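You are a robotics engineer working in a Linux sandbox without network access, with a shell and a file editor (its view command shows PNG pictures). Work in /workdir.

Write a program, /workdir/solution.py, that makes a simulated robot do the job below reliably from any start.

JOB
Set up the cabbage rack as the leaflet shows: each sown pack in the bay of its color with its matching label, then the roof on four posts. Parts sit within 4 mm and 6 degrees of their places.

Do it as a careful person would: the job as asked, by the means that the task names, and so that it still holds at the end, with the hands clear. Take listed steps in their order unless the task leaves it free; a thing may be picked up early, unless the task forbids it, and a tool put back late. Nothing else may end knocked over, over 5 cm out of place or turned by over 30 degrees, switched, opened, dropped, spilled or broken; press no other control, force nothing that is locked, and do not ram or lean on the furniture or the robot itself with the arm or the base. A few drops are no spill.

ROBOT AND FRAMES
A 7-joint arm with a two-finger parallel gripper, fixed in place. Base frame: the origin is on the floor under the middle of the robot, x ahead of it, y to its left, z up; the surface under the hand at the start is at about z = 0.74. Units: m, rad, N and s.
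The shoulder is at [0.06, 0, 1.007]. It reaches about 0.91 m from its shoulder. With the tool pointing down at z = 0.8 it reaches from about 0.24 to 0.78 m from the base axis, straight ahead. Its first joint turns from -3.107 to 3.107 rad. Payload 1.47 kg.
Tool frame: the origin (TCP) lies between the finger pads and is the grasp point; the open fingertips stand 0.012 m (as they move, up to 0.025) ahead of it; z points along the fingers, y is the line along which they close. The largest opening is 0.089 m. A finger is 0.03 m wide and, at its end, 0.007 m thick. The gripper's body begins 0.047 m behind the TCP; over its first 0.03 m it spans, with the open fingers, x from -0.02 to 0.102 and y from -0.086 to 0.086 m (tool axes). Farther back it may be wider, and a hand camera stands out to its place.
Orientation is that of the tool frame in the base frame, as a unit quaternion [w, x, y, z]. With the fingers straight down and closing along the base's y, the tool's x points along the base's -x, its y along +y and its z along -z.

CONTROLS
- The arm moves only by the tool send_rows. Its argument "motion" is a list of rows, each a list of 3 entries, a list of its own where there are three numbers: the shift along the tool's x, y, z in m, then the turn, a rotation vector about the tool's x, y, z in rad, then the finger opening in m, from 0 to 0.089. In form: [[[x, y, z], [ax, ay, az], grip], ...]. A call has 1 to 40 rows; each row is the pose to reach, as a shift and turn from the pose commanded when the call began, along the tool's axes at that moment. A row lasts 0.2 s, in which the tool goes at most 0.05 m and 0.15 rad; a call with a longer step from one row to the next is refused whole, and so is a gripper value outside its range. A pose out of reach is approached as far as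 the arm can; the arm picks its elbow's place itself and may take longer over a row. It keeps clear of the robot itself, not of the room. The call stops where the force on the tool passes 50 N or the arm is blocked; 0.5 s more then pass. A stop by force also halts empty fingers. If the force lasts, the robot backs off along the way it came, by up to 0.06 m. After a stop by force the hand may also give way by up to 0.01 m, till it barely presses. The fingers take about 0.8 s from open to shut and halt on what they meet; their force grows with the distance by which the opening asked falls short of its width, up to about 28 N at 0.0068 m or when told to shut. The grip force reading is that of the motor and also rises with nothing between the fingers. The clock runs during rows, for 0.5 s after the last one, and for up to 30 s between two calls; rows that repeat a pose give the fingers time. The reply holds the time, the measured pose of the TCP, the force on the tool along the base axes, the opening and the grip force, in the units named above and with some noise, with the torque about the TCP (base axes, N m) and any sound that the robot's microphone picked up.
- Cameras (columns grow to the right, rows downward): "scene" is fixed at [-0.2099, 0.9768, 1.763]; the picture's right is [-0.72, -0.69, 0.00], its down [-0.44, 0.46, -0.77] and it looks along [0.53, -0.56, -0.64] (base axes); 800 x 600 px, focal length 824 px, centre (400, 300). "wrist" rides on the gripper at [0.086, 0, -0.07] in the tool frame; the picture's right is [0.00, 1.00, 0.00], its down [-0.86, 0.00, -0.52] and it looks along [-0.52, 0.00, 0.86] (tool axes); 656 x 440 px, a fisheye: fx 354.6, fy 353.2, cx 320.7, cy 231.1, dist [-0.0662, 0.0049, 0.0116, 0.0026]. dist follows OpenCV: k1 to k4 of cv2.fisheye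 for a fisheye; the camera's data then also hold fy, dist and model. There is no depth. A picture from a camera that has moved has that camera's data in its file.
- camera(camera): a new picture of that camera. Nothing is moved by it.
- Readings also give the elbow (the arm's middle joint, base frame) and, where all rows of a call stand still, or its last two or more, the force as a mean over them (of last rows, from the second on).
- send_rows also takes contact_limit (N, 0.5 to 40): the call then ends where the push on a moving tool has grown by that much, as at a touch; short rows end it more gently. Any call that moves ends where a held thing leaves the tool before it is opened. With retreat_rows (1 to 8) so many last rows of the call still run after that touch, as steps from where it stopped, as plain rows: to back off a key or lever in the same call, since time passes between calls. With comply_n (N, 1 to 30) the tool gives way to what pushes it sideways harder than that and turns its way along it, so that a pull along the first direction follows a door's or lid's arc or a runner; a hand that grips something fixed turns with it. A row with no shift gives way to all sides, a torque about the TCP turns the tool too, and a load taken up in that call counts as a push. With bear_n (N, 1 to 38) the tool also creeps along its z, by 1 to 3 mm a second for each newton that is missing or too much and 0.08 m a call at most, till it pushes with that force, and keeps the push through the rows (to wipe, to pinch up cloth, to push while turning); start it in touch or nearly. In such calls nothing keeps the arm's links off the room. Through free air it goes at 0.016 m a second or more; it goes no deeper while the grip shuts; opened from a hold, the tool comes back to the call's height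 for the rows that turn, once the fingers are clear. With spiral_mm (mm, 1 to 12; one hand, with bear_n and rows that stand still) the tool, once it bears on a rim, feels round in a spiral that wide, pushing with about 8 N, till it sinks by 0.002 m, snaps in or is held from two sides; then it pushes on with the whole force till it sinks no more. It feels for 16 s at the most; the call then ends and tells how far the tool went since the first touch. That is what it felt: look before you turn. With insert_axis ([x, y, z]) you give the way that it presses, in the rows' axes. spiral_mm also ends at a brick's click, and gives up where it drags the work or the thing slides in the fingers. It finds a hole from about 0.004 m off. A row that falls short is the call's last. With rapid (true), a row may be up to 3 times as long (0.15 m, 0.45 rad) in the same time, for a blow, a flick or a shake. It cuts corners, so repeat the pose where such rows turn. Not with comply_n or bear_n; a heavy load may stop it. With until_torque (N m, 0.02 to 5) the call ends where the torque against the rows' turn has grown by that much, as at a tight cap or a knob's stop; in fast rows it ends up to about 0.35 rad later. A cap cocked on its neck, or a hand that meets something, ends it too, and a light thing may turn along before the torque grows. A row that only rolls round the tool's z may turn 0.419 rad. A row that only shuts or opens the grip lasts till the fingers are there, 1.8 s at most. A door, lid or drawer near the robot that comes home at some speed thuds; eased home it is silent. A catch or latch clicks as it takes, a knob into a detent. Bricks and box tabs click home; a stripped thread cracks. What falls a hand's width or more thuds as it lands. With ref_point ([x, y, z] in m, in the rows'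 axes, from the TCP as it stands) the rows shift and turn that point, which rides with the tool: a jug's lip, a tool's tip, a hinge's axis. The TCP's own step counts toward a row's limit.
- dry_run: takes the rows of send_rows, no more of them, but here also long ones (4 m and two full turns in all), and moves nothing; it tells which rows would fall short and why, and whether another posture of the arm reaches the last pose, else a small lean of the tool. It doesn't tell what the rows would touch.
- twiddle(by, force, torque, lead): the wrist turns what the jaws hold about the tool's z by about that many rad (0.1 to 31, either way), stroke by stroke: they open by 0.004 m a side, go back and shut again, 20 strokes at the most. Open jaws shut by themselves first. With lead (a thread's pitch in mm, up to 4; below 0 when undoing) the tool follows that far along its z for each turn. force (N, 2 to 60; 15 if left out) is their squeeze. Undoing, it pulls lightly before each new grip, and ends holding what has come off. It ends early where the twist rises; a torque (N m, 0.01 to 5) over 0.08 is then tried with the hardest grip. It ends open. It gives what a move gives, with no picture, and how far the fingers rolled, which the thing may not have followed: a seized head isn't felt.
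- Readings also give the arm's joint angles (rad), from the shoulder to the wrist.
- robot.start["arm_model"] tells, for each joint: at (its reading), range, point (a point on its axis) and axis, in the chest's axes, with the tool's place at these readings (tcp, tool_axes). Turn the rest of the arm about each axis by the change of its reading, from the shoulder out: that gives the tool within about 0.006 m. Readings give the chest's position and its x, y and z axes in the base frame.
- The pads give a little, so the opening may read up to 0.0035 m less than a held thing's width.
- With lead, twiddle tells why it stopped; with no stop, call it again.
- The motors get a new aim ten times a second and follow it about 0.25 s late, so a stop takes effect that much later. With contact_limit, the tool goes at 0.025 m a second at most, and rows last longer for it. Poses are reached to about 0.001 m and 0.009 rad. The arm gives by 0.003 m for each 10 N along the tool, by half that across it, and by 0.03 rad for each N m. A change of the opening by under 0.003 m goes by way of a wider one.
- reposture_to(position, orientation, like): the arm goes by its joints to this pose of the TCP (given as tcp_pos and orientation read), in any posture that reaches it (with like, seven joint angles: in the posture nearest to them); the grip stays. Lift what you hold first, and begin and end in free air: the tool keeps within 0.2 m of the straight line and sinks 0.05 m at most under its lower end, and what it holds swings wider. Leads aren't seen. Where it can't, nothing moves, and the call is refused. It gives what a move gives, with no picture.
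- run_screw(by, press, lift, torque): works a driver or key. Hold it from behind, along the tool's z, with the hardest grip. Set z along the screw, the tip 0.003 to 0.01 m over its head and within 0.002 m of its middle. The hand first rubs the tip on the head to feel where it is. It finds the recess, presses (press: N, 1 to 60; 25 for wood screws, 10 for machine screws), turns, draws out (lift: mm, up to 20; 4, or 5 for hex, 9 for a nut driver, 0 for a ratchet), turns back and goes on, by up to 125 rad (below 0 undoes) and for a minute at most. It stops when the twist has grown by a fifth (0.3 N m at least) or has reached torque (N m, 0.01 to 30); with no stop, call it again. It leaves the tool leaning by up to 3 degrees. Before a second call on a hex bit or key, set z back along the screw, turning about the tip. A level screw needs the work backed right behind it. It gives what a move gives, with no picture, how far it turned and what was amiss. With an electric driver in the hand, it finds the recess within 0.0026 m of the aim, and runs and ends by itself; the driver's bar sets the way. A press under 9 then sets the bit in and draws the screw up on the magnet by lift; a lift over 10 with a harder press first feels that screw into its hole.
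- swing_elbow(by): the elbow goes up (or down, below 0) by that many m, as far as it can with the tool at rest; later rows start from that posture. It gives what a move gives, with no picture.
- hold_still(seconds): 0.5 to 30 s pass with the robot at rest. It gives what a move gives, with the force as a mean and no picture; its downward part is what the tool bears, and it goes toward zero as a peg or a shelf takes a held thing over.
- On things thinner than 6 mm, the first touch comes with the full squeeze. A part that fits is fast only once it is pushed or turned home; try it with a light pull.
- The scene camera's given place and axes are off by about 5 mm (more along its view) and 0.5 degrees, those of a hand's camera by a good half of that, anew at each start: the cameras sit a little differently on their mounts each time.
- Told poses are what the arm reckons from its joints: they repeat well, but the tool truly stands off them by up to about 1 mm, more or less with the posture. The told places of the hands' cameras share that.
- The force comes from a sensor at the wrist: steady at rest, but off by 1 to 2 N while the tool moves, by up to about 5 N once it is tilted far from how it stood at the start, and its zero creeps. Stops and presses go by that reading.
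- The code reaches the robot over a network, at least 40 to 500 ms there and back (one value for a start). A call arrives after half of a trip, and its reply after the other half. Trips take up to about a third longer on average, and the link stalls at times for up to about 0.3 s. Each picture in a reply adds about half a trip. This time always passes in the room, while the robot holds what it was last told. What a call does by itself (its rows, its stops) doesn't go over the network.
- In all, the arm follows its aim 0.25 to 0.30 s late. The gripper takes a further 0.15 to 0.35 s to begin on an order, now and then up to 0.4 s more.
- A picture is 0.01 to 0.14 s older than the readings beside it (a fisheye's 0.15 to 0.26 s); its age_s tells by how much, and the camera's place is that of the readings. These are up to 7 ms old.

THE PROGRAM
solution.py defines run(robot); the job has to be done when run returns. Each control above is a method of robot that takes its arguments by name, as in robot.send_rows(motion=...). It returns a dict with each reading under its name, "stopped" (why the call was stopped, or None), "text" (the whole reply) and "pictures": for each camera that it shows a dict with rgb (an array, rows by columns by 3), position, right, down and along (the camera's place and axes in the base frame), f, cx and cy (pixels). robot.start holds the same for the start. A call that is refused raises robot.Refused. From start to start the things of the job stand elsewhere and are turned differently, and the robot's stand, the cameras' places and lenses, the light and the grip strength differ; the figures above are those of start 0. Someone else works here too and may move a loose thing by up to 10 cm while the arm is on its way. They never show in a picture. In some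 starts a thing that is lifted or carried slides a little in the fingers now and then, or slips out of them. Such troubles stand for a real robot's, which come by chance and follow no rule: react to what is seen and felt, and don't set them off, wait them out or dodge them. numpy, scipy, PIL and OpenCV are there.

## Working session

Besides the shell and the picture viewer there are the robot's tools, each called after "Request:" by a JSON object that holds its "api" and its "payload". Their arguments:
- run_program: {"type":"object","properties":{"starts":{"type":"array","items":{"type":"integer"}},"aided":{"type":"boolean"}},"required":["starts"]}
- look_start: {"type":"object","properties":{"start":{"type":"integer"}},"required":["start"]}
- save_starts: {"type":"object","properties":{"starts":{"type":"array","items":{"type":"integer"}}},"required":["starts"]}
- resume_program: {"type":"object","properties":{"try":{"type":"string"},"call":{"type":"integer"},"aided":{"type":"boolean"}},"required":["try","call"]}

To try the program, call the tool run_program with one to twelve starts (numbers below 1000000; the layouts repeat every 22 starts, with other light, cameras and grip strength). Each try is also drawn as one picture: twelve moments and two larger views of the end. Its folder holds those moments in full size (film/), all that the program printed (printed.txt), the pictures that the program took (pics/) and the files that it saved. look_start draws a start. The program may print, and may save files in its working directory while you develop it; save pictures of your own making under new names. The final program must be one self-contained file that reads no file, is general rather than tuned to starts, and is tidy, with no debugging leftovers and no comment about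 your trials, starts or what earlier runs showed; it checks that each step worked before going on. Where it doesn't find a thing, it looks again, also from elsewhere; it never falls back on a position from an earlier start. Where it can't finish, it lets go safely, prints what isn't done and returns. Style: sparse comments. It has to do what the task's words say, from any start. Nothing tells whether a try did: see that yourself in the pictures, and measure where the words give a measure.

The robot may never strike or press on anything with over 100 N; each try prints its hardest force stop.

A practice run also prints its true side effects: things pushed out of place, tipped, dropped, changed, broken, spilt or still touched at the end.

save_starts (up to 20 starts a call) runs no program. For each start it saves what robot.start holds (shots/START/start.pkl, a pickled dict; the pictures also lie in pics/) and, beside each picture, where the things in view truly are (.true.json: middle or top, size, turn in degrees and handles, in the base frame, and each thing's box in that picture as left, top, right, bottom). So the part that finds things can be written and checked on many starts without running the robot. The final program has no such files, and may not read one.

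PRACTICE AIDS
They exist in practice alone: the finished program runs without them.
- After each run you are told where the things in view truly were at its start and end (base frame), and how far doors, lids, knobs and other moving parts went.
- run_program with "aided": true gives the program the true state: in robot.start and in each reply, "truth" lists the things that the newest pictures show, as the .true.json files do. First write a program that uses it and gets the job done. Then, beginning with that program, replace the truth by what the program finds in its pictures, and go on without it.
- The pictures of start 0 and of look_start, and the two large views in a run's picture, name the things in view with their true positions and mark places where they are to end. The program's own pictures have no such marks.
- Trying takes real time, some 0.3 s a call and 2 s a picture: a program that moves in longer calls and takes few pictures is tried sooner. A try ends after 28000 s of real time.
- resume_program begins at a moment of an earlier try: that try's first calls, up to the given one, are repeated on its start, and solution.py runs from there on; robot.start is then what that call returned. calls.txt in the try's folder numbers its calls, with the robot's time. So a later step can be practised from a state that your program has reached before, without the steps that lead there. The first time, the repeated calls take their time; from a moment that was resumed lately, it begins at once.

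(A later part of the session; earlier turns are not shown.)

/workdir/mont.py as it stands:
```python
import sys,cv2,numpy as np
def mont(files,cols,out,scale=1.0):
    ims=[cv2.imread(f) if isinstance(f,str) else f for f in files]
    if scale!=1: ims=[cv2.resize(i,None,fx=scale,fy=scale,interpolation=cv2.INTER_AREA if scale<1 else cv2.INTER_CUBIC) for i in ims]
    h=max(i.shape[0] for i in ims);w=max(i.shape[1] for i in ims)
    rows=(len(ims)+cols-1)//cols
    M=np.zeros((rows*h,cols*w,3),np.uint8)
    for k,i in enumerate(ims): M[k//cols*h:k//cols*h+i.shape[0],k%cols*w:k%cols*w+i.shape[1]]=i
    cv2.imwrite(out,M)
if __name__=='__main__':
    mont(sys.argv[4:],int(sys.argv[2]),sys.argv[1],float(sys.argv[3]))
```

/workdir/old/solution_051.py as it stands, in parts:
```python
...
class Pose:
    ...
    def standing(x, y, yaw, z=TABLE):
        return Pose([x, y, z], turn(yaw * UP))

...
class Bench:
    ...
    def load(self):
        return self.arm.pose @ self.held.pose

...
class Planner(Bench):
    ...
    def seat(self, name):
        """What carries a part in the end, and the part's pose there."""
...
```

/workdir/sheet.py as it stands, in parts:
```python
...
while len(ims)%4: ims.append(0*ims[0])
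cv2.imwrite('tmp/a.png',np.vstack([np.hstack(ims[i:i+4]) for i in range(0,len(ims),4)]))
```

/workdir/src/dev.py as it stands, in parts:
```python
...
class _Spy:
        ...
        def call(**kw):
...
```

Request:
{"api": "run_program", "payload": {"starts": [208,209,210,211,212,213,214,215,216,217,218,219]}}

```text
start 208: the program ran to its end; ended at 604 s after 342 calls; force stops 0; side effects: none; picture: runs/051_start208/film.png
truly, at the start (base frame, m): rack base middle [0.398, 0.467, 0.76], turned -59.0 degrees; green cell pack middle [0.217, 0.773, 0.769], turned 77.0 degrees; green stake label middle [0.52, 0.121, 0.796], turned -12.0 degrees; red cell pack middle [0.069, 0.52, 0.769], turned -42.0 degrees; red stake label middle [0.426, 0.141, 0.796], turned -12.0 degrees; yellow cell pack middle [-0.049, 0.753, 0.769], turned 96.0 degrees; yellow stake label middle [0.552, 0.114, 0.796], turned -12.0 degrees; blue cell pack middle [0.187, 0.61, 0.769], turned -47.0 degrees; blue stake label middle [0.457, 0.132, 0.796], turned -12.0 degrees; purple cell pack middle [0.013, 0.59, 0.769], turned -68.0 degrees; purple stake label middle [0.488, 0.125, 0.796], turned -12.0 degrees; roof post middle [0.602, 0.298, 0.849], turned -44.0 degrees; roof post middle [0.636, 0.264, 0.849], turned -44.0 degrees; roof post middle [0.671, 0.23, 0.849], turned -44.0 degrees; roof post middle [0.705, 0.197, 0.849], turned -44.0 degrees; rack roof middle [0.257, 0.303, 0.757], turned -47.0 degrees
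truly, at the end (base frame, m): rack base middle [0.398, 0.467, 0.76], turned -59.0 degrees; green cell pack middle [0.337, 0.567, 0.779], turned -58.0 degrees; green stake label middle [0.375, 0.589, 0.822], turned -58.0 degrees; red cell pack middle [0.368, 0.517, 0.779], turned -59.0 degrees; red stake label middle [0.406, 0.54, 0.822], turned -59.0 degrees; yellow cell pack middle [0.398, 0.466, 0.779], turned -59.0 degrees; yellow stake label middle [0.436, 0.49, 0.822], turned -59.0 degrees; blue cell pack middle [0.428, 0.416, 0.779], turned -59.0 degrees; blue stake label middle [0.464, 0.438, 0.822], turned -59.0 degrees; purple cell pack middle [0.458, 0.367, 0.779], turned -58.0 degrees; purple stake label middle [0.494, 0.391, 0.822], turned -59.0 degrees; roof post middle [0.361, 0.627, 0.853], turned 2.0 degrees; roof post middle [0.523, 0.361, 0.853], turned -29.0 degrees; roof post middle [0.272, 0.573, 0.853], turned 1.0 degrees; roof post middle [0.434, 0.306, 0.853], turned -14.0 degrees; rack roof middle [0.398, 0.467, 0.952], turned -59.0 degrees
The cabbage rack is set up.

start 209: the program ran to its end; ended at 590 s after 318 calls; force stops 0; side effects: none; picture: runs/051_start209/film.png
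truly, at the start (base frame, m): rack base middle [0.581, 0.043, 0.76], turned -93.0 degrees; green cell pack middle [0.572, 0.391, 0.769], turned 63.0 degrees; green stake label middle [0.541, -0.306, 0.796], turned -74.0 degrees; red cell pack middle [0.421, 0.301, 0.769], turned -106.0 degrees; red stake label middle [0.515, -0.214, 0.796], turned -74.0 degrees; yellow cell pack middle [0.65, 0.513, 0.769], turned -118.0 degrees; yellow stake label middle [0.55, -0.337, 0.796], turned -74.0 degrees; blue cell pack middle [0.57, 0.287, 0.769], turned -108.0 degrees; blue stake label middle [0.521, -0.245, 0.796], turned -74.0 degrees; purple cell pack middle [0.422, 0.471, 0.769], turned 97.0 degrees; purple stake label middle [0.53, -0.276, 0.796], turned -74.0 degrees; roof post middle [0.665, -0.228, 0.849], turned -70.0 degrees; roof post middle [0.681, -0.273, 0.849], turned -70.0 degrees; roof post middle [0.697, -0.319, 0.849], turned -70.0 degrees; roof post middle [0.713, -0.364, 0.849], turned -70.0 degrees; rack roof middle [0.395, 0.045, 0.757], turned -92.0 degrees
truly, at the end (base frame, m): rack base middle [0.581, 0.043, 0.76], turned -93.0 degrees; green cell pack middle [0.588, 0.159, 0.779], turned -93.0 degrees; red cell pack middle [0.585, 0.101, 0.779], turned -93.0 degrees; yellow cell pack middle [0.582, 0.044, 0.779], turned -93.0 degrees; blue cell pack middle [0.579, -0.015, 0.779], turned -93.0 degrees; purple cell pack middle [0.576, -0.072, 0.779], turned -93.0 degrees; purple stake label middle [0.619, -0.075, 0.822], turned -93.0 degrees; roof post middle [0.641, 0.197, 0.853], turned -33.0 degrees; roof post middle [0.625, -0.115, 0.853], turned -63.0 degrees; roof post middle [0.537, 0.202, 0.853], turned -18.0 degrees; roof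 post middle [0.521, -0.11, 0.853], turned -62.0 degrees; rack roof middle [0.582, 0.044, 0.952], turned -93.0 degrees; leaflet middle [0.856, 0.155, 0.873], turned -83.0 degrees
The cabbage rack is set up.

start 210: the program ran to its end; ended at 784 s after 347 calls; force stops 0; side effects: none; picture: runs/051_start210/film.png
truly, at the start (base frame, m): rack base middle [0.538, 0.074, 0.76], turned -95.0 degrees; green cell pack middle [0.62, 0.44, 0.769], turned -93.0 degrees; green stake label middle [0.397, -0.26, 0.796], turned -91.0 degrees; red cell pack middle [0.412, 0.604, 0.769], turned 62.0 degrees; red stake label middle [0.398, -0.164, 0.796], turned -91.0 degrees; yellow cell pack middle [0.326, 0.39, 0.769], turned 11.0 degrees; yellow stake label middle [0.396, -0.292, 0.796], turned -91.0 degrees; blue cell pack middle [0.594, 0.343, 0.769], turned -70.0 degrees; blue stake label middle [0.395, -0.196, 0.796], turned -91.0 degrees; purple cell pack middle [0.471, 0.433, 0.769], turned -10.0 degrees; purple stake label middle [0.395, -0.227, 0.796], turned -91.0 degrees; roof post middle [0.712, -0.159, 0.849], turned -106.0 degrees; roof post middle [0.699, -0.205, 0.849], turned -106.0 degrees; roof post middle [0.686, -0.252, 0.849], turned -106.0 degrees; roof post middle [0.672, -0.298, 0.849], turned -106.0 degrees; rack roof middle [0.35, 0.062, 0.757], turned -91.0 degrees
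truly, at the end (base frame, m): rack base middle [0.538, 0.074, 0.76], turned -95.0 degrees; green cell pack middle [0.549, 0.19, 0.779], turned -94.0 degrees; red cell pack middle [0.541, 0.132, 0.779], turned -95.0 degrees; yellow cell pack middle [0.538, 0.073, 0.779], turned -95.0 degrees; blue cell pack middle [0.534, 0.015, 0.779], turned -95.0 degrees; blue stake label middle [0.576, 0.012, 0.822], turned -95.0 degrees; purple cell pack middle [0.529, -0.043, 0.779], turned -95.0 degrees; purple stake label middle [0.572, -0.05, 0.822], turned -95.0 degrees; roof post middle [0.576, -0.086, 0.853], turned -102.0 degrees; roof post middle [0.602, 0.225, 0.853], turned 11.0 degrees; roof post middle [0.499, 0.234, 0.853], turned -35.0 degrees; roof post middle [0.473, -0.077, 0.853], turned -96.0 degrees; rack roof middle [0.539, 0.074, 0.952], turned -95.0 degrees; leaflet middle [0.814, 0.13, 0.873], turned -84.0 degrees
Not done: the purple label leans. Last trouble: the arm was stopped on its way.

start 211: the program ran to its end; ended at 699 s after 371 calls; force stops 0; side effects: none; picture: runs/051_start211/film.png
truly, at the start (base frame, m): rack base middle [0.546, 0.042, 0.76], turned -96.0 degrees; green cell pack middle [0.505, 0.369, 0.769], turned -92.0 degrees; green stake label middle [0.355, -0.303, 0.796], turned -91.0 degrees; red cell pack middle [0.348, 0.276, 0.769], turned -74.0 degrees; red stake label middle [0.357, -0.207, 0.796], turned -91.0 degrees; yellow cell pack middle [0.641, 0.481, 0.769], turned -95.0 degrees; yellow stake label middle [0.354, -0.335, 0.796], turned -91.0 degrees; blue cell pack middle [0.545, 0.286, 0.769], turned 102.0 degrees; blue stake label middle [0.354, -0.239, 0.796], turned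 -91.0 degrees; purple cell pack middle [0.35, 0.433, 0.769], turned 76.0 degrees; purple stake label middle [0.353, -0.271, 0.796], turned -91.0 degrees; roof post middle [0.594, -0.24, 0.849], turned -118.0 degrees; roof post middle [0.571, -0.283, 0.849], turned -118.0 degrees; roof post middle [0.548, -0.325, 0.849], turned -118.0 degrees; roof post middle [0.525, -0.367, 0.849], turned -118.0 degrees; rack roof middle [0.343, 0.038, 0.757], turned -89.0 degrees
truly, at the end (base frame, m): rack base middle [0.546, 0.042, 0.76], turned -96.0 degrees; green cell pack middle [0.558, 0.157, 0.779], turned -96.0 degrees; green stake label middle [0.599, 0.152, 0.822], turned -95.0 degrees; red cell pack middle [0.552, 0.101, 0.779], turned -96.0 degrees; red stake label middle [0.594, 0.096, 0.822], turned -96.0 degrees; yellow cell pack middle [0.546, 0.041, 0.779], turned -96.0 degrees; yellow stake label middle [0.59, 0.037, 0.822], turned -96.0 degrees; blue cell pack middle [0.541, -0.016, 0.779], turned -95.0 degrees; blue stake label middle [0.585, -0.02, 0.822], turned -95.0 degrees; purple cell pack middle [0.536, -0.072, 0.779], turned -96.0 degrees; purple stake label middle [0.578, -0.078, 0.822], turned -96.0 degrees; roof post middle [0.582, -0.118, 0.853], turned -111.0 degrees; roof post middle [0.613, 0.192, 0.853], turned -5.0 degrees; roof post middle [0.51, 0.202, 0.853], turned -36.0 degrees; roof post middle [0.479, -0.108, 0.853], turned -99.0 degrees; rack roof middle [0.547, 0.042, 0.952], turned -96.0 degrees
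The cabbage rack is set up.

start 212: the program ran to its end; ended at 692 s after 349 calls; force stops 0; side effects: none; picture: runs/051_start212/film.png
truly, at the start (base frame, m): rack base middle [0.617, 0.144, 0.76], turned -102.0 degrees; green cell pack middle [0.726, 0.54, 0.769], turned -89.0 degrees; green stake label middle [0.404, -0.197, 0.796], turned -96.0 degrees; red cell pack middle [0.454, 0.385, 0.769], turned -89.0 degrees; red stake label middle [0.414, -0.102, 0.796], turned -96.0 degrees; yellow cell pack middle [0.508, 0.5, 0.769], turned 17.0 degrees; yellow stake label middle [0.401, -0.229, 0.796], turned -96.0 degrees; blue cell pack middle [0.637, 0.435, 0.769], turned 29.0 degrees; blue stake label middle [0.408, -0.134, 0.796], turned -96.0 degrees; purple cell pack middle [0.385, 0.508, 0.769], turned 149.0 degrees; purple stake label middle [0.405, -0.165, 0.796], turned -96.0 degrees; roof post middle [0.618, -0.105, 0.849], turned -113.0 degrees; roof post middle [0.6, -0.149, 0.849], turned -113.0 degrees; roof post middle [0.581, -0.193, 0.849], turned -113.0 degrees; roof post middle [0.562, -0.237, 0.849], turned -113.0 degrees; rack roof middle [0.416, 0.153, 0.757], turned -93.0 degrees
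truly, at the end (base frame, m): rack base middle [0.617, 0.144, 0.76], turned -102.0 degrees; green cell pack middle [0.64, 0.257, 0.779], turned -102.0 degrees; red cell pack middle [0.627, 0.201, 0.779], turned -101.0 degrees; yellow cell pack middle [0.618, 0.145, 0.779], turned -101.0 degrees; blue cell pack middle [0.605, 0.087, 0.779], turned -101.0 degrees; purple cell pack middle [0.594, 0.03, 0.779], turned -101.0 degrees; purple stake label middle [0.636, 0.022, 0.822], turned -101.0 degrees; roof post middle [0.534, 0.002, 0.853], turned -98.0 degrees; roof post middle [0.597, 0.307, 0.853], turned -87.0 degrees; roof post middle [0.636, -0.02, 0.853], turned -117.0 degrees; roof post middle [0.699, 0.286, 0.853], turned -87.0 degrees; rack roof middle [0.618, 0.145, 0.952], turned -102.0 degrees; leaflet middle [0.846, 0.186, 0.873], turned -91.0 degrees
The cabbage rack is set up.

start 213: the program ran to its end; ended at 694 s after 347 calls; force stops 0; side effects: none; picture: runs/051_start213/film.png
truly, at the start (base frame, m): rack base middle [0.437, 0.401, 0.76], turned -46.0 degrees; green cell pack middle [0.254, 0.587, 0.769], turned -62.0 degrees; green stake label middle [0.568, 0.069, 0.796], turned -68.0 degrees; red cell pack middle [0.13, 0.424, 0.769], turned 120.0 degrees; red stake label middle [0.531, 0.158, 0.796], turned -68.0 degrees; yellow cell pack middle [0.091, 0.619, 0.769], turned -13.0 degrees; yellow stake label middle [0.58, 0.04, 0.796], turned -68.0 degrees; blue cell pack middle [0.139, 0.8, 0.769], turned -68.0 degrees; blue stake label middle [0.541, 0.128, 0.796], turned -68.0 degrees; purple cell pack middle [0.044, 0.505, 0.769], turned -125.0 degrees; purple stake label middle [0.553, 0.098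, 0.796], turned -68.0 degrees; roof post middle [0.617, 0.198, 0.849], turned -41.0 degrees; roof post middle [0.654, 0.166, 0.849], turned -41.0 degrees; roof post middle [0.69, 0.135, 0.849], turned -41.0 degrees; roof post middle [0.727, 0.104, 0.849], turned -41.0 degrees; rack roof middle [0.309, 0.273, 0.757], turned -51.0 degrees
truly, at the end (base frame, m): rack base middle [0.437, 0.401, 0.76], turned -46.0 degrees; green cell pack middle [0.358, 0.486, 0.779], turned -46.0 degrees; green stake label middle [0.387, 0.516, 0.822], turned -46.0 degrees; red cell pack middle [0.397, 0.445, 0.779], turned -46.0 degrees; red stake label middle [0.428, 0.476, 0.822], turned -46.0 degrees; yellow cell pack middle [0.438, 0.402, 0.779], turned -46.0 degrees; yellow stake label middle [0.469, 0.431, 0.822], turned -45.0 degrees; blue cell pack middle [0.479, 0.361, 0.779], turned -46.0 degrees; blue stake label middle [0.511, 0.391, 0.822], turned -46.0 degrees; purple cell pack middle [0.52, 0.318, 0.779], turned -46.0 degrees; purple stake label middle [0.551, 0.349, 0.822], turned -46.0 degrees; roof post middle [0.366, 0.549, 0.853], turned -1.0 degrees; roof post middle [0.583, 0.325, 0.853], turned -31.0 degrees; roof post middle [0.291, 0.477, 0.853], turned 2.0 degrees; roof post middle [0.508, 0.253, 0.853], turned -16.0 degrees; rack roof middle [0.438, 0.402, 0.952], turned -46.0 degrees
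The cabbage rack is set up.

start 214: the program ran to its end; ended at 714 s after 347 calls; force stops 0; side effects: none; picture: runs/051_start214/film.png
truly, at the start (base frame, m): rack base middle [0.545, 0.187, 0.76], turned -89.0 degrees; green cell pack middle [0.507, 0.581, 0.769], turned -104.0 degrees; green stake label middle [0.348, -0.115, 0.796], turned -87.0 degrees; red cell pack middle [0.35, 0.437, 0.769], turned -100.0 degrees; red stake label middle [0.343, -0.019, 0.796], turned -87.0 degrees; yellow cell pack middle [0.54, 0.719, 0.769], turned -77.0 degrees; yellow stake label middle [0.349, -0.147, 0.796], turned -87.0 degrees; blue cell pack middle [0.591, 0.439, 0.769], turned -87.0 degrees; blue stake label middle [0.342, -0.051, 0.796], turned -87.0 degrees; purple cell pack middle [0.348, 0.606, 0.769], turned 26.0 degrees; purple stake label middle [0.344, -0.083, 0.796], turned -87.0 degrees; roof post middle [0.557, -0.05, 0.849], turned -83.0 degrees; roof post middle [0.563, -0.098, 0.849], turned -83.0 degrees; roof post middle [0.568, -0.146, 0.849], turned -83.0 degrees; roof post middle [0.574, -0.193, 0.849], turned -83.0 degrees; rack roof middle [0.363, 0.203, 0.757], turned -85.0 degrees
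truly, at the end (base frame, m): rack base middle [0.545, 0.187, 0.76], turned -89.0 degrees; green cell pack middle [0.543, 0.303, 0.779], turned -89.0 degrees; red cell pack middle [0.543, 0.245, 0.779], turned -91.0 degrees; yellow cell pack middle [0.545, 0.188, 0.779], turned -89.0 degrees; blue cell pack middle [0.547, 0.129, 0.779], turned -88.0 degrees; purple cell pack middle [0.548, 0.071, 0.779], turned -89.0 degrees; purple stake label middle [0.591, 0.072, 0.822], turned -89.0 degrees; roof post middle [0.594, 0.344, 0.853], turned -29.0 degrees; roof post middle [0.599, 0.032, 0.853], turned -59.0 degrees; roof post middle [0.49, 0.342, 0.853], turned -29.0 degrees; roof post middle [0.495, 0.03, 0.853], turned -59.0 degrees; rack roof middle [0.546, 0.188, 0.952], turned -89.0 degrees; leaflet middle [0.788, 0.108, 0.873], turned -84.0 degrees
The cabbage rack is set up.

start 215: the program ran to its end; ended at 894 s after 437 calls; force stops 0; side effects: none; picture: runs/051_start215/film.png
truly, at the start (base frame, m): rack base middle [0.662, 0.159, 0.76], turned -92.0 degrees; green cell pack middle [0.694, 0.498, 0.769], turned -88.0 degrees; green stake label middle [0.579, -0.163, 0.796], turned -90.0 degrees; red cell pack middle [0.433, 0.384, 0.769], turned -87.0 degrees; red stake label middle [0.58, -0.067, 0.796], turned -90.0 degrees; yellow cell pack middle [0.596, 0.609, 0.769], turned -109.0 degrees; yellow stake label middle [0.579, -0.195, 0.796], turned -90.0 degrees; blue cell pack middle [0.722, 0.417, 0.769], turned -110.0 degrees; blue stake label middle [0.577, -0.099, 0.796], turned -90.0 degrees; purple cell pack middle [0.457, 0.503, 0.769], turned -137.0 degrees; purple stake label middle [0.577, -0.131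, 0.796], turned -90.0 degrees; roof post middle [0.671, -0.107, 0.849], turned -74.0 degrees; roof post middle [0.684, -0.153, 0.849], turned -74.0 degrees; roof post middle [0.698, -0.199, 0.849], turned -74.0 degrees; roof post middle [0.711, -0.245, 0.849], turned -74.0 degrees; rack roof middle [0.461, 0.165, 0.757], turned -92.0 degrees
truly, at the end (base frame, m): rack base middle [0.662, 0.159, 0.76], turned -92.0 degrees; green cell pack middle [0.667, 0.275, 0.779], turned -91.0 degrees; green stake label middle [0.71, 0.275, 0.822], turned 88.0 degrees; red cell pack middle [0.666, 0.217, 0.779], turned -92.0 degrees; yellow cell pack middle [0.664, 0.158, 0.779], turned -92.0 degrees; blue cell pack middle [0.662, 0.101, 0.779], turned -92.0 degrees; purple cell pack middle [0.659, 0.042, 0.779], turned -92.0 degrees; roof post middle [0.719, 0.312, 0.853], turned -32.0 degrees; roof post middle [0.708, 0.001, 0.853], turned -62.0 degrees; roof post middle [0.616, 0.317, 0.853], turned -32.0 degrees; roof post middle [0.604, 0.005, 0.853], turned -62.0 degrees; rack roof middle [0.663, 0.159, 0.952], turned -92.0 degrees
The cabbage rack is set up.

start 216: the program ran to its end; ended at 627 s after 314 calls; force stops 0; side effects: none; picture: runs/051_start216/film.png
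truly, at the start (base frame, m): rack base middle [0.609, 0.192, 0.76], turned -77.0 degrees; green cell pack middle [0.664, 0.538, 0.769], turned -79.0 degrees; green stake label middle [0.436, -0.145, 0.796], turned -92.0 degrees; red cell pack middle [0.41, 0.422, 0.769], turned -60.0 degrees; red stake label middle [0.44, -0.049, 0.796], turned -92.0 degrees; yellow cell pack middle [0.51, 0.644, 0.769], turned -31.0 degrees; yellow stake label middle [0.435, -0.177, 0.796], turned -92.0 degrees; blue cell pack middle [0.613, 0.459, 0.769], turned -80.0 degrees; blue stake label middle [0.436, -0.081, 0.796], turned -92.0 degrees; purple cell pack middle [0.407, 0.563, 0.769], turned 171.0 degrees; purple stake label middle [0.435, -0.113, 0.796], turned -92.0 degrees; roof post middle [0.633, -0.09, 0.849], turned -113.0 degrees; roof post middle [0.614, -0.134, 0.849], turned -113.0 degrees; roof post middle [0.595, -0.178, 0.849], turned -113.0 degrees; roof post middle [0.576, -0.222, 0.849], turned -113.0 degrees; rack roof middle [0.398, 0.178, 0.757], turned -88.0 degrees
truly, at the end (base frame, m): rack base middle [0.609, 0.192, 0.76], turned -77.0 degrees; green cell pack middle [0.584, 0.304, 0.779], turned -77.0 degrees; green stake label middle [0.624, 0.314, 0.822], turned -77.0 degrees; red cell pack middle [0.595, 0.247, 0.779], turned -77.0 degrees; red stake label middle [0.637, 0.258, 0.822], turned -77.0 degrees; yellow cell pack middle [0.61, 0.192, 0.779], turned -77.0 degrees; yellow stake label middle [0.651, 0.201, 0.822], turned -78.0 degrees; blue cell pack middle [0.623, 0.134, 0.779], turned -77.0 degrees; purple cell pack middle [0.636, 0.077, 0.779], turned -77.0 degrees; roof post middle [0.594, 0.028, 0.853], turned -106.0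 degrees; roof post middle [0.523, 0.332, 0.853], turned -78.0 degrees; roof post middle [0.695, 0.052, 0.853], turned -108.0 degrees; roof post middle [0.625, 0.355, 0.853], turned -78.0 degrees; rack roof middle [0.61, 0.191, 0.952], turned -77.0 degrees; leaflet middle [0.856, 0.204, 0.873], turned -93.0 degrees
The cabbage rack is set up.

start 217: the program ran to its end; ended at 660 s after 309 calls; force stops 0; side effects: none; picture: runs/051_start217/film.png
truly, at the start (base frame, m): rack base middle [0.612, 0.099, 0.76], turned -90.0 degrees; green cell pack middle [0.61, 0.408, 0.769], turned -97.0 degrees; green stake label middle [0.493, -0.27, 0.796], turned -91.0 degrees; red cell pack middle [0.452, 0.329, 0.769], turned 74.0 degrees; red stake label middle [0.494, -0.174, 0.796], turned -91.0 degrees; yellow cell pack middle [0.593, 0.54, 0.769], turned 114.0 degrees; yellow stake label middle [0.492, -0.302, 0.796], turned -91.0 degrees; blue cell pack middle [0.597, 0.342, 0.769], turned 91.0 degrees; blue stake label middle [0.491, -0.206, 0.796], turned -91.0 degrees; purple cell pack middle [0.414, 0.505, 0.769], turned 11.0 degrees; purple stake label middle [0.491, -0.238, 0.796], turned -91.0 degrees; roof post middle [0.619, -0.201, 0.849], turned -104.0 degrees; roof post middle [0.607, -0.247, 0.849], turned -104.0 degrees; roof post middle [0.596, -0.294, 0.849], turned -104.0 degrees; roof post middle [0.584, -0.34, 0.849], turned -104.0 degrees; rack roof middle [0.431, 0.087, 0.757], turned -94.0 degrees
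truly, at the end (base frame, m): rack base middle [0.612, 0.099, 0.76], turned -90.0 degrees; green cell pack middle [0.612, 0.214, 0.779], turned -90.0 degrees; green stake label middle [0.655, 0.214, 0.822], turned -90.0 degrees; red cell pack middle [0.611, 0.156, 0.779], turned -90.0 degrees; red stake label middle [0.654, 0.157, 0.822], turned -90.0 degrees; yellow cell pack middle [0.611, 0.099, 0.779], turned -90.0 degrees; yellow stake label middle [0.653, 0.1, 0.822], turned -90.0 degrees; blue cell pack middle [0.611, 0.041, 0.779], turned -90.0 degrees; blue stake label middle [0.655, 0.04, 0.822], turned -90.0 degrees; purple cell pack middle [0.611, -0.018, 0.779], turned -90.0 degrees; purple stake label middle [0.654, -0.017, 0.822], turned -91.0 degrees; roof post middle [0.664, 0.255, 0.853], turned -45.0 degrees; roof post middle [0.663, -0.057, 0.853], turned -75.0 degrees; roof post middle [0.56, 0.255, 0.853], turned -30.0 degrees; roof post middle [0.559, -0.058, 0.853], turned -75.0 degrees; rack roof middle [0.612, 0.099, 0.952], turned -90.0 degrees
The cabbage rack is set up.

start 218: the program ran to its end; ended at 591 s after 305 calls; force stops 0; side effects: none; picture: runs/051_start218/film.png
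truly, at the start (base frame, m): rack base middle [0.574, -0.003, 0.76], turned -90.0 degrees; green cell pack middle [0.562, 0.333, 0.769], turned -89.0 degrees; green stake label middle [0.435, -0.301, 0.796], turned -80.0 degrees; red cell pack middle [0.354, 0.312, 0.769], turned 62.0 degrees; red stake label middle [0.418, -0.206, 0.796], turned -80.0 degrees; yellow cell pack middle [0.452, 0.454, 0.769], turned 23.0 degrees; yellow stake label middle [0.44, -0.332, 0.796], turned -80.0 degrees; blue cell pack middle [0.642, 0.244, 0.769], turned -63.0 degrees; blue stake label middle [0.421, -0.238, 0.796], turned -80.0 degrees; purple cell pack middle [0.686, 0.412, 0.769], turned 9.0 degrees; purple stake label middle [0.426, -0.269, 0.796], turned -80.0 degrees; roof post middle [0.606, -0.223, 0.849], turned -82.0 degrees; roof post middle [0.613, -0.27, 0.849], turned -82.0 degrees; roof post middle [0.62, -0.318, 0.849], turned -82.0 degrees; roof post middle [0.627, -0.365, 0.849], turned -82.0 degrees; rack roof middle [0.369, 0.039, 0.757], turned -88.0 degrees
truly, at the end (base frame, m): rack base middle [0.574, -0.003, 0.76], turned -90.0 degrees; green cell pack middle [0.574, 0.114, 0.779], turned -90.0 degrees; green stake label middle [0.618, 0.114, 0.822], turned -90.0 degrees; red cell pack middle [0.573, 0.055, 0.779], turned -90.0 degrees; red stake label middle [0.617, 0.056, 0.822], turned -90.0 degrees; yellow cell pack middle [0.573, -0.003, 0.779], turned -90.0 degrees; yellow stake label middle [0.617, -0.003, 0.822], turned -90.0 degrees; blue cell pack middle [0.574, -0.061, 0.779], turned -90.0 degrees; blue stake label middle [0.616, -0.06, 0.822], turned -90.0 degrees; purple cell pack middle [0.574, -0.119, 0.779], turned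 -90.0 degrees; purple stake label middle [0.618, -0.12, 0.822], turned 90.0 degrees; roof post middle [0.625, 0.153, 0.853], turned -45.0 degrees; roof post middle [0.625, -0.159, 0.853], turned -74.0 degrees; roof post middle [0.521, 0.154, 0.853], turned -30.0 degrees; roof post middle [0.521, -0.159, 0.853], turned -60.0 degrees; rack roof middle [0.575, -0.003, 0.952], turned -90.0 degrees
The cabbage rack is set up.

start 219: the program ran to its end; ended at 726 s after 395 calls; force stops 0; side effects: none; picture: runs/051_start219/film.png
truly, at the start (base frame, m): rack base middle [0.546, 0.075, 0.76], turned -86.0 degrees; green cell pack middle [0.597, 0.578, 0.769], turned -103.0 degrees; green stake label middle [0.351, -0.259, 0.796], turned -88.0 degrees; red cell pack middle [0.346, 0.328, 0.769], turned -76.0 degrees; red stake label middle [0.348, -0.163, 0.796], turned -88.0 degrees; yellow cell pack middle [0.57, 0.448, 0.769], turned 158.0 degrees; yellow stake label middle [0.352, -0.291, 0.796], turned -88.0 degrees; blue cell pack middle [0.592, 0.335, 0.769], turned -90.0 degrees; blue stake label middle [0.346, -0.195, 0.796], turned -88.0 degrees; purple cell pack middle [0.399, 0.447, 0.769], turned -93.0 degrees; purple stake label middle [0.347, -0.227, 0.796], turned -88.0 degrees; roof post middle [0.506, -0.19, 0.849], turned -58.0 degrees; roof post middle [0.531, -0.231, 0.849], turned -58.0 degrees; roof post middle [0.556, -0.272, 0.849], turned -58.0 degrees; roof post middle [0.581, -0.313, 0.849], turned -58.0 degrees; rack roof middle [0.351, 0.083, 0.757], turned -86.0 degrees
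truly, at the end (base frame, m): rack base middle [0.546, 0.075, 0.76], turned -86.0 degrees; green cell pack middle [0.538, 0.191, 0.779], turned -86.0 degrees; red cell pack middle [0.544, 0.131, 0.779], turned -85.0 degrees; yellow cell pack middle [0.548, 0.074, 0.779], turned -86.0 degrees; blue cell pack middle [0.552, 0.016, 0.779], turned -86.0 degrees; purple cell pack middle [0.556, -0.042, 0.779], turned -86.0 degrees; roof post middle [0.586, 0.234, 0.853], turned -10.0 degrees; roof post middle [0.61, -0.077, 0.853], turned -41.0 degrees; roof post middle [0.482, 0.226, 0.853], turned 2.0 degrees; roof post middle [0.506, -0.085, 0.853], turned -41.0 degrees; rack roof middle [0.547, 0.075, 0.952], turned -86.0 degrees; leaflet middle [0.775, 0.127, 0.873], turned -92.0 degrees
The cabbage rack is set up.
```

```bash
cd /workdir; for s in $(seq 208 219); do echo "$s holds: $(grep hold_still runs/051_start$s/calls.txt | cut -d' ' -f1 | tr '\n' ' ') | scene pics: $(ls runs/051_start$s/pics | grep -c 'scene.png')"; done; cat > fp.py <<'P'
import sys,glob,cv2,numpy as np
from mont import mont
# fp.py RUN_startS call... : pictures of a final-build try at (or just after) these calls
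d='runs/'+sys.argv[1]; calls=[l.split() for l in open(d+'/calls.txt') if l[0].isdigit()]
cams=[int(c[0]) for c in calls if c[3]=='camera']; pics=sorted(glob.glob(d+'/pics/*.png'))
pics=pics[len(pics)-len(cams):]
a,b=map(int,sys.argv[2:4]); ims=[]
for n,p in zip(cams,pics):
    if a<=n<=b:
        im=cv2.resize(cv2.imread(p),(492,330)); cv2.putText(im,str(n),(5,22),0,.7,(0,255,255),2); ims.append(im)
mont(ims,4,'tmp/a.png'); print(len(ims))
P
python fp.py 051_start210 215 347
```

```text
208 holds:  | scene pics: 1
209 holds:  | scene pics: 1
210 holds: 84  | scene pics: 3
211 holds: 173  | scene pics: 3
212 holds:  | scene pics: 1
213 holds: 25  | scene pics: 1
214 holds:  | scene pics: 7
215 holds: 27 84 123  | scene pics: 1
216 holds:  | scene pics: 1
217 holds:  | scene pics: 3
218 holds:  | scene pics: 1
219 holds: 65 99 172  | scene pics: 1
26
```

View /workdir/tmp/a.png

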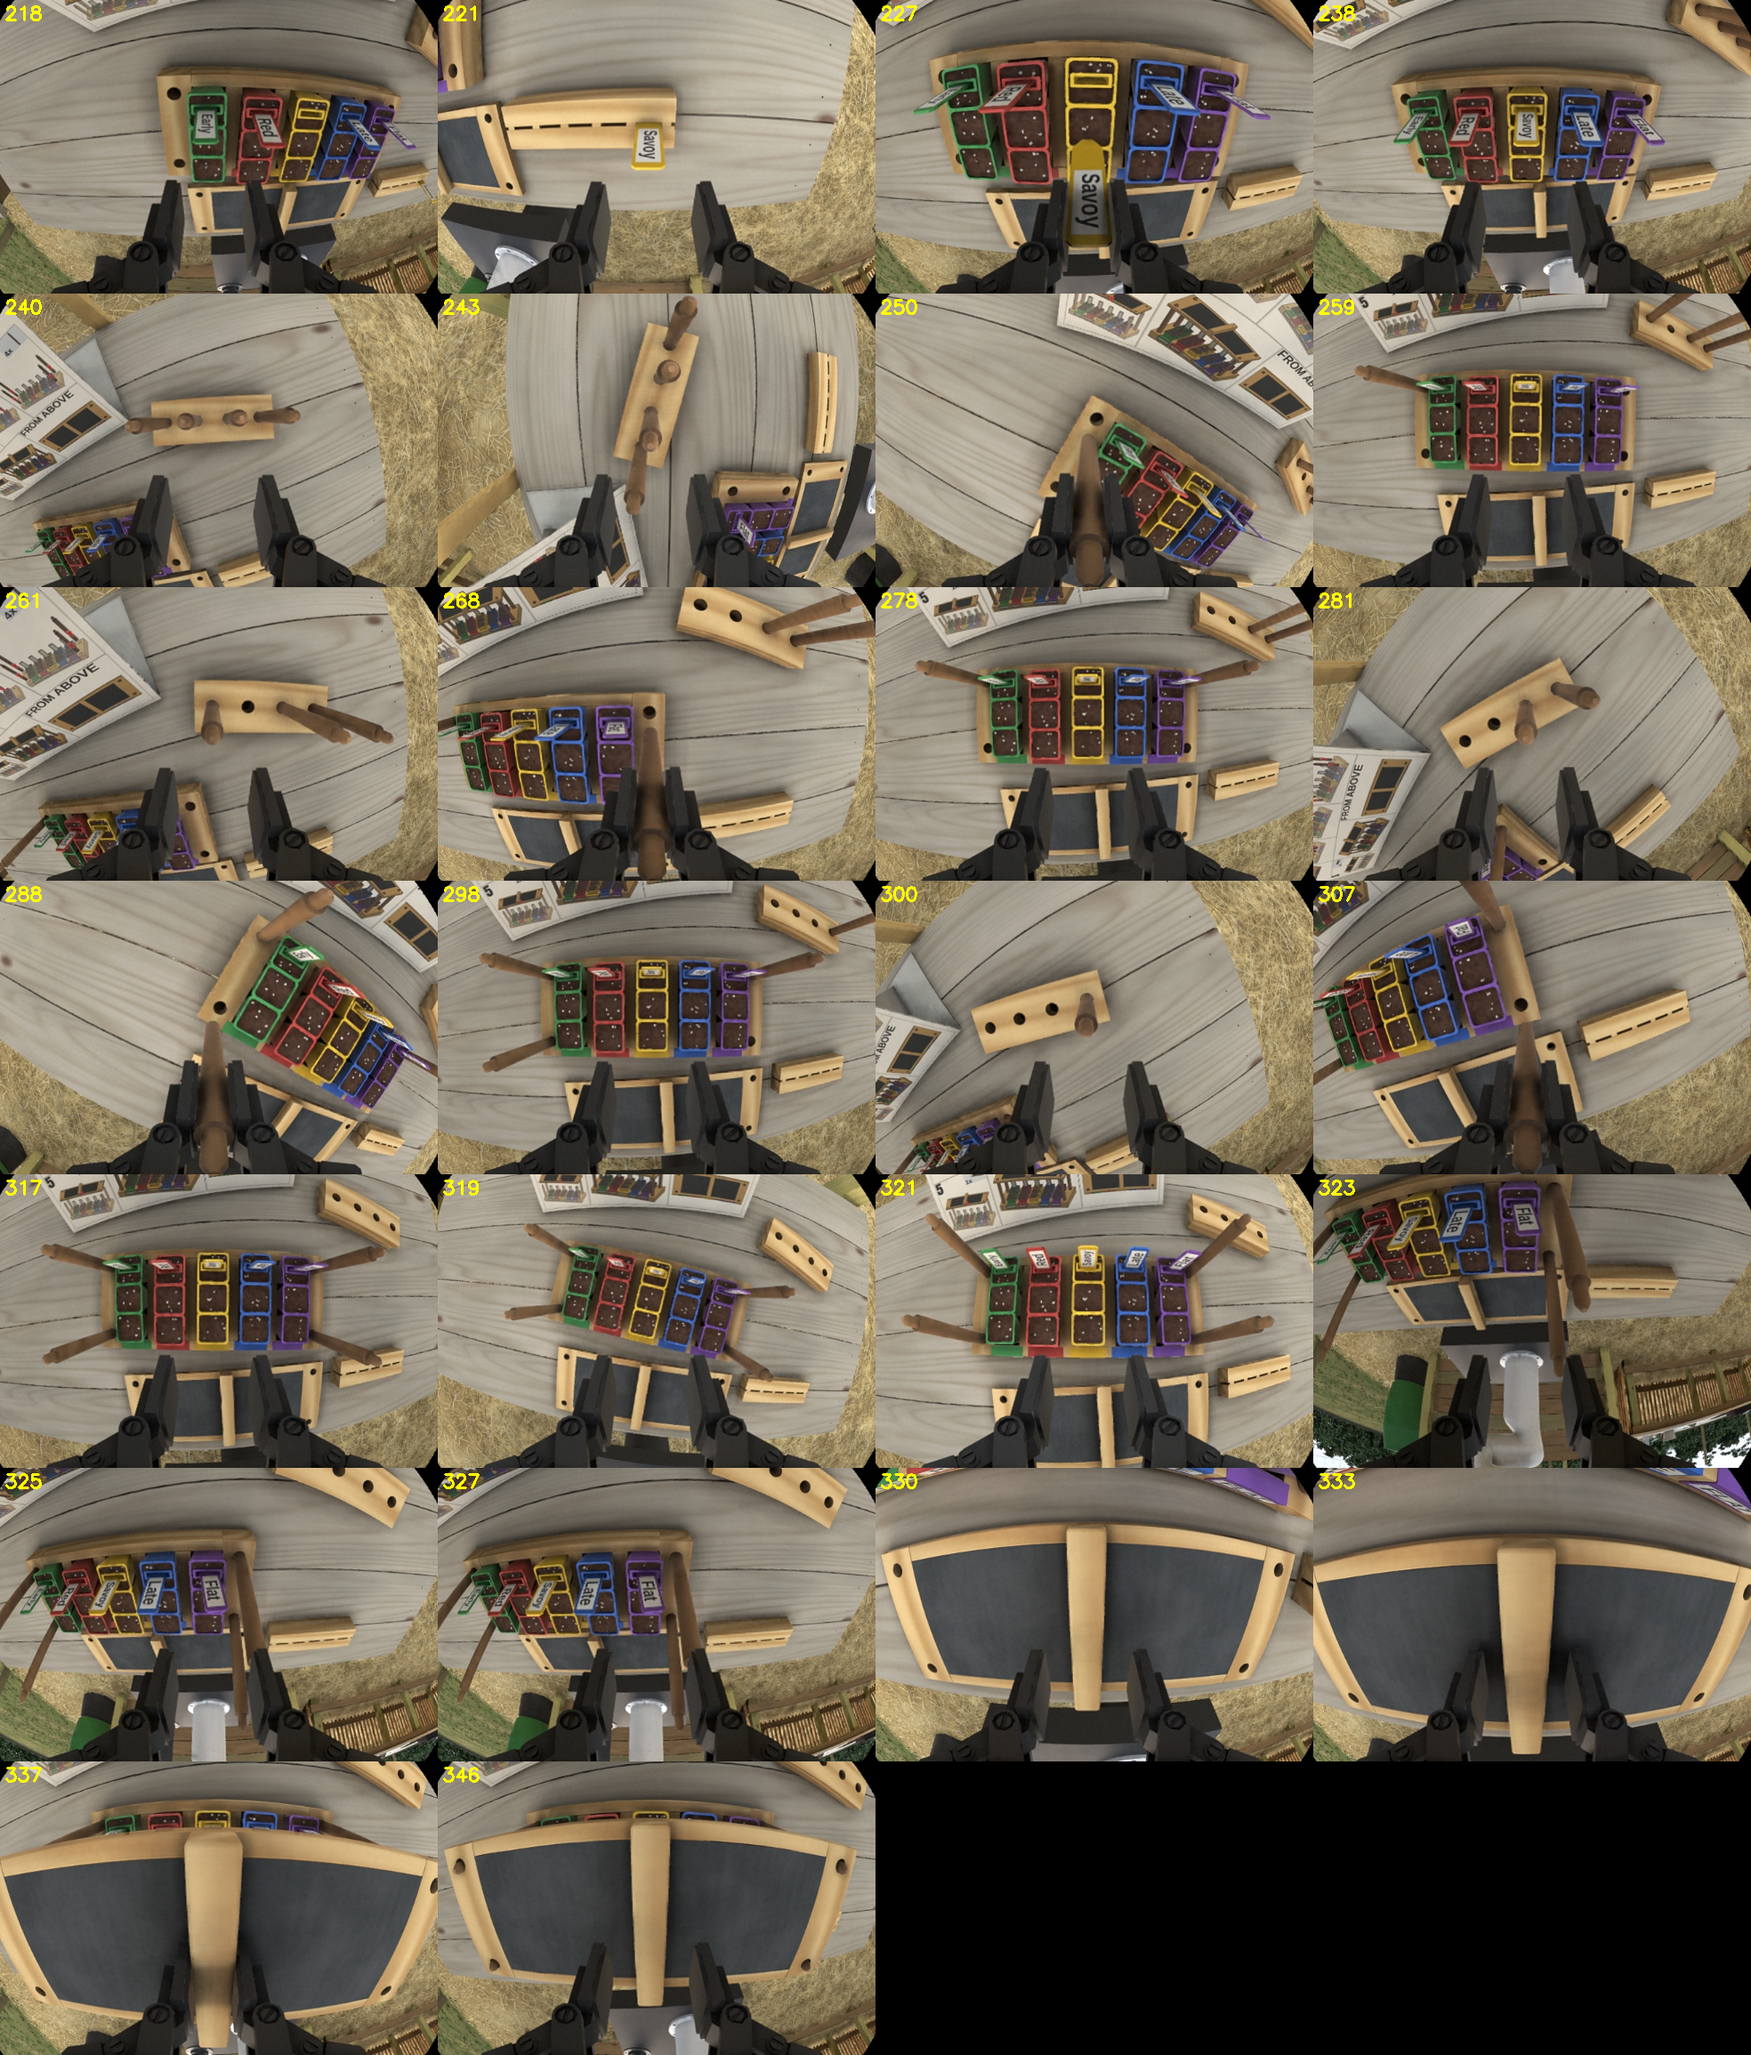

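```bash
cd /workdir && cat > fo.py <<'P'
import sys,glob,cv2,json,numpy as np,importlib.util
from mont import mont
sp=importlib.util.spec_from_file_location('S','old/solution_051.py');S=importlib.util.module_from_spec(sp);sp.loader.exec_module(S)
d='runs/051_start210'; calls=[l.split() for l in open(d+'/calls.txt') if l[0].isdigit()]
cams=[int(c[0]) for c in calls if c[3]=='camera']; pics=sorted(glob.glob(d+'/pics/*.png')); pics=pics[len(pics)-len(cams):]
pack=S.Pose.standing(.529,-.043,-95*S.DEG,.75); seat=pack@S.Pose(S.SLOT_FLOOR); ims=[]
for n,p in zip(cams,pics):
    if 165<=n<=327 and 'wrist' in p:
        j=json.load(open(p[:-3]+'json')); im=cv2.imread(p)
        R=np.array([j['right'],j['down'],j['along']]); K=np.array([[j['f'],0,j['cx']],[0,j['fy'],j['cy']],[0,0,1]])
        def pr(P): return cv2.fisheye.projectPoints(((P-j['position'])@R.T)[None],np.zeros(3),np.zeros(3),K,np.array(j['dist']))[0][0]
        o=pr(seat([(-.011,0,.036),(-.011,0,.1),(.011,0,.1),(.011,0,.036)])); c=o.mean(0)
        if not(30<c[0]<630 and 20<c[1]<420) or np.linalg.norm(seat.p-j['position'])>.42: continue
        k=4;M=np.array([[k,0,170-k*c[0]],[0,k,170-k*c[1]]]); im=cv2.warpAffine(im,M,(340,340),flags=cv2.INTER_CUBIC)
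        cv2.polylines(im,[np.int32((o-c)*k+170)],True,(0,255,0),1); cv2.putText(im,str(n),(5,22),0,.7,(0,255,255),2); ims.append(im)
mont(ims,5,'tmp/a.png');print(len(ims))
P
python fo.py; awk '$1>=160 && $1<=222 {printf "%s:%s(%s) ",$1,substr($4,1,4),$2}' runs/051_start210/calls.txt
```

```text
21
160:send(362.6) 161:send(364.6) 162:send(367.0) 163:send(369.2) 164:send(371.8) 165:send(376.0) 166:came(376.5) 167:send(378.4) 168:send(382.6) 169:came(383.1) 170:send(384.9) 171:send(388.3) 172:send(390.5) 173:send(393.1) 174:send(396.8) 175:came(397.2) 176:send(399.4) 177:send(401.0) 178:send(404.0) 179:send(406.0) 180:send(408.5) 181:send(410.7) 182:send(413.3) 183:send(417.6) 184:came(418.0) 185:send(419.9) 186:send(424.1) 187:came(424.6) 188:send(426.5) 189:send(429.9) 190:send(432.1) 191:send(434.7) 192:send(439.9) 193:came(440.4) 194:came(441.1) 195:send(445.2) 196:came(445.7) 197:came(446.5) 198:send(452.0) 199:came(452.5) 200:send(454.7) 201:send(456.3) 202:send(457.9) 203:send(460.9) 204:send(462.9) 205:send(464.9) 206:send(467.5) 207:send(469.6) 208:send(474.9) 209:came(475.4) 210:send(477.9) 211:send(479.7) 212:send(483.3) 213:send(484.9) 214:send(487.1) 215:send(489.1) 216:send(491.7) 217:send(493.5) 218:came(493.9) 219:send(496.2) 220:send(501.2) 221:came(501.7) 222:send(503.6) 
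```

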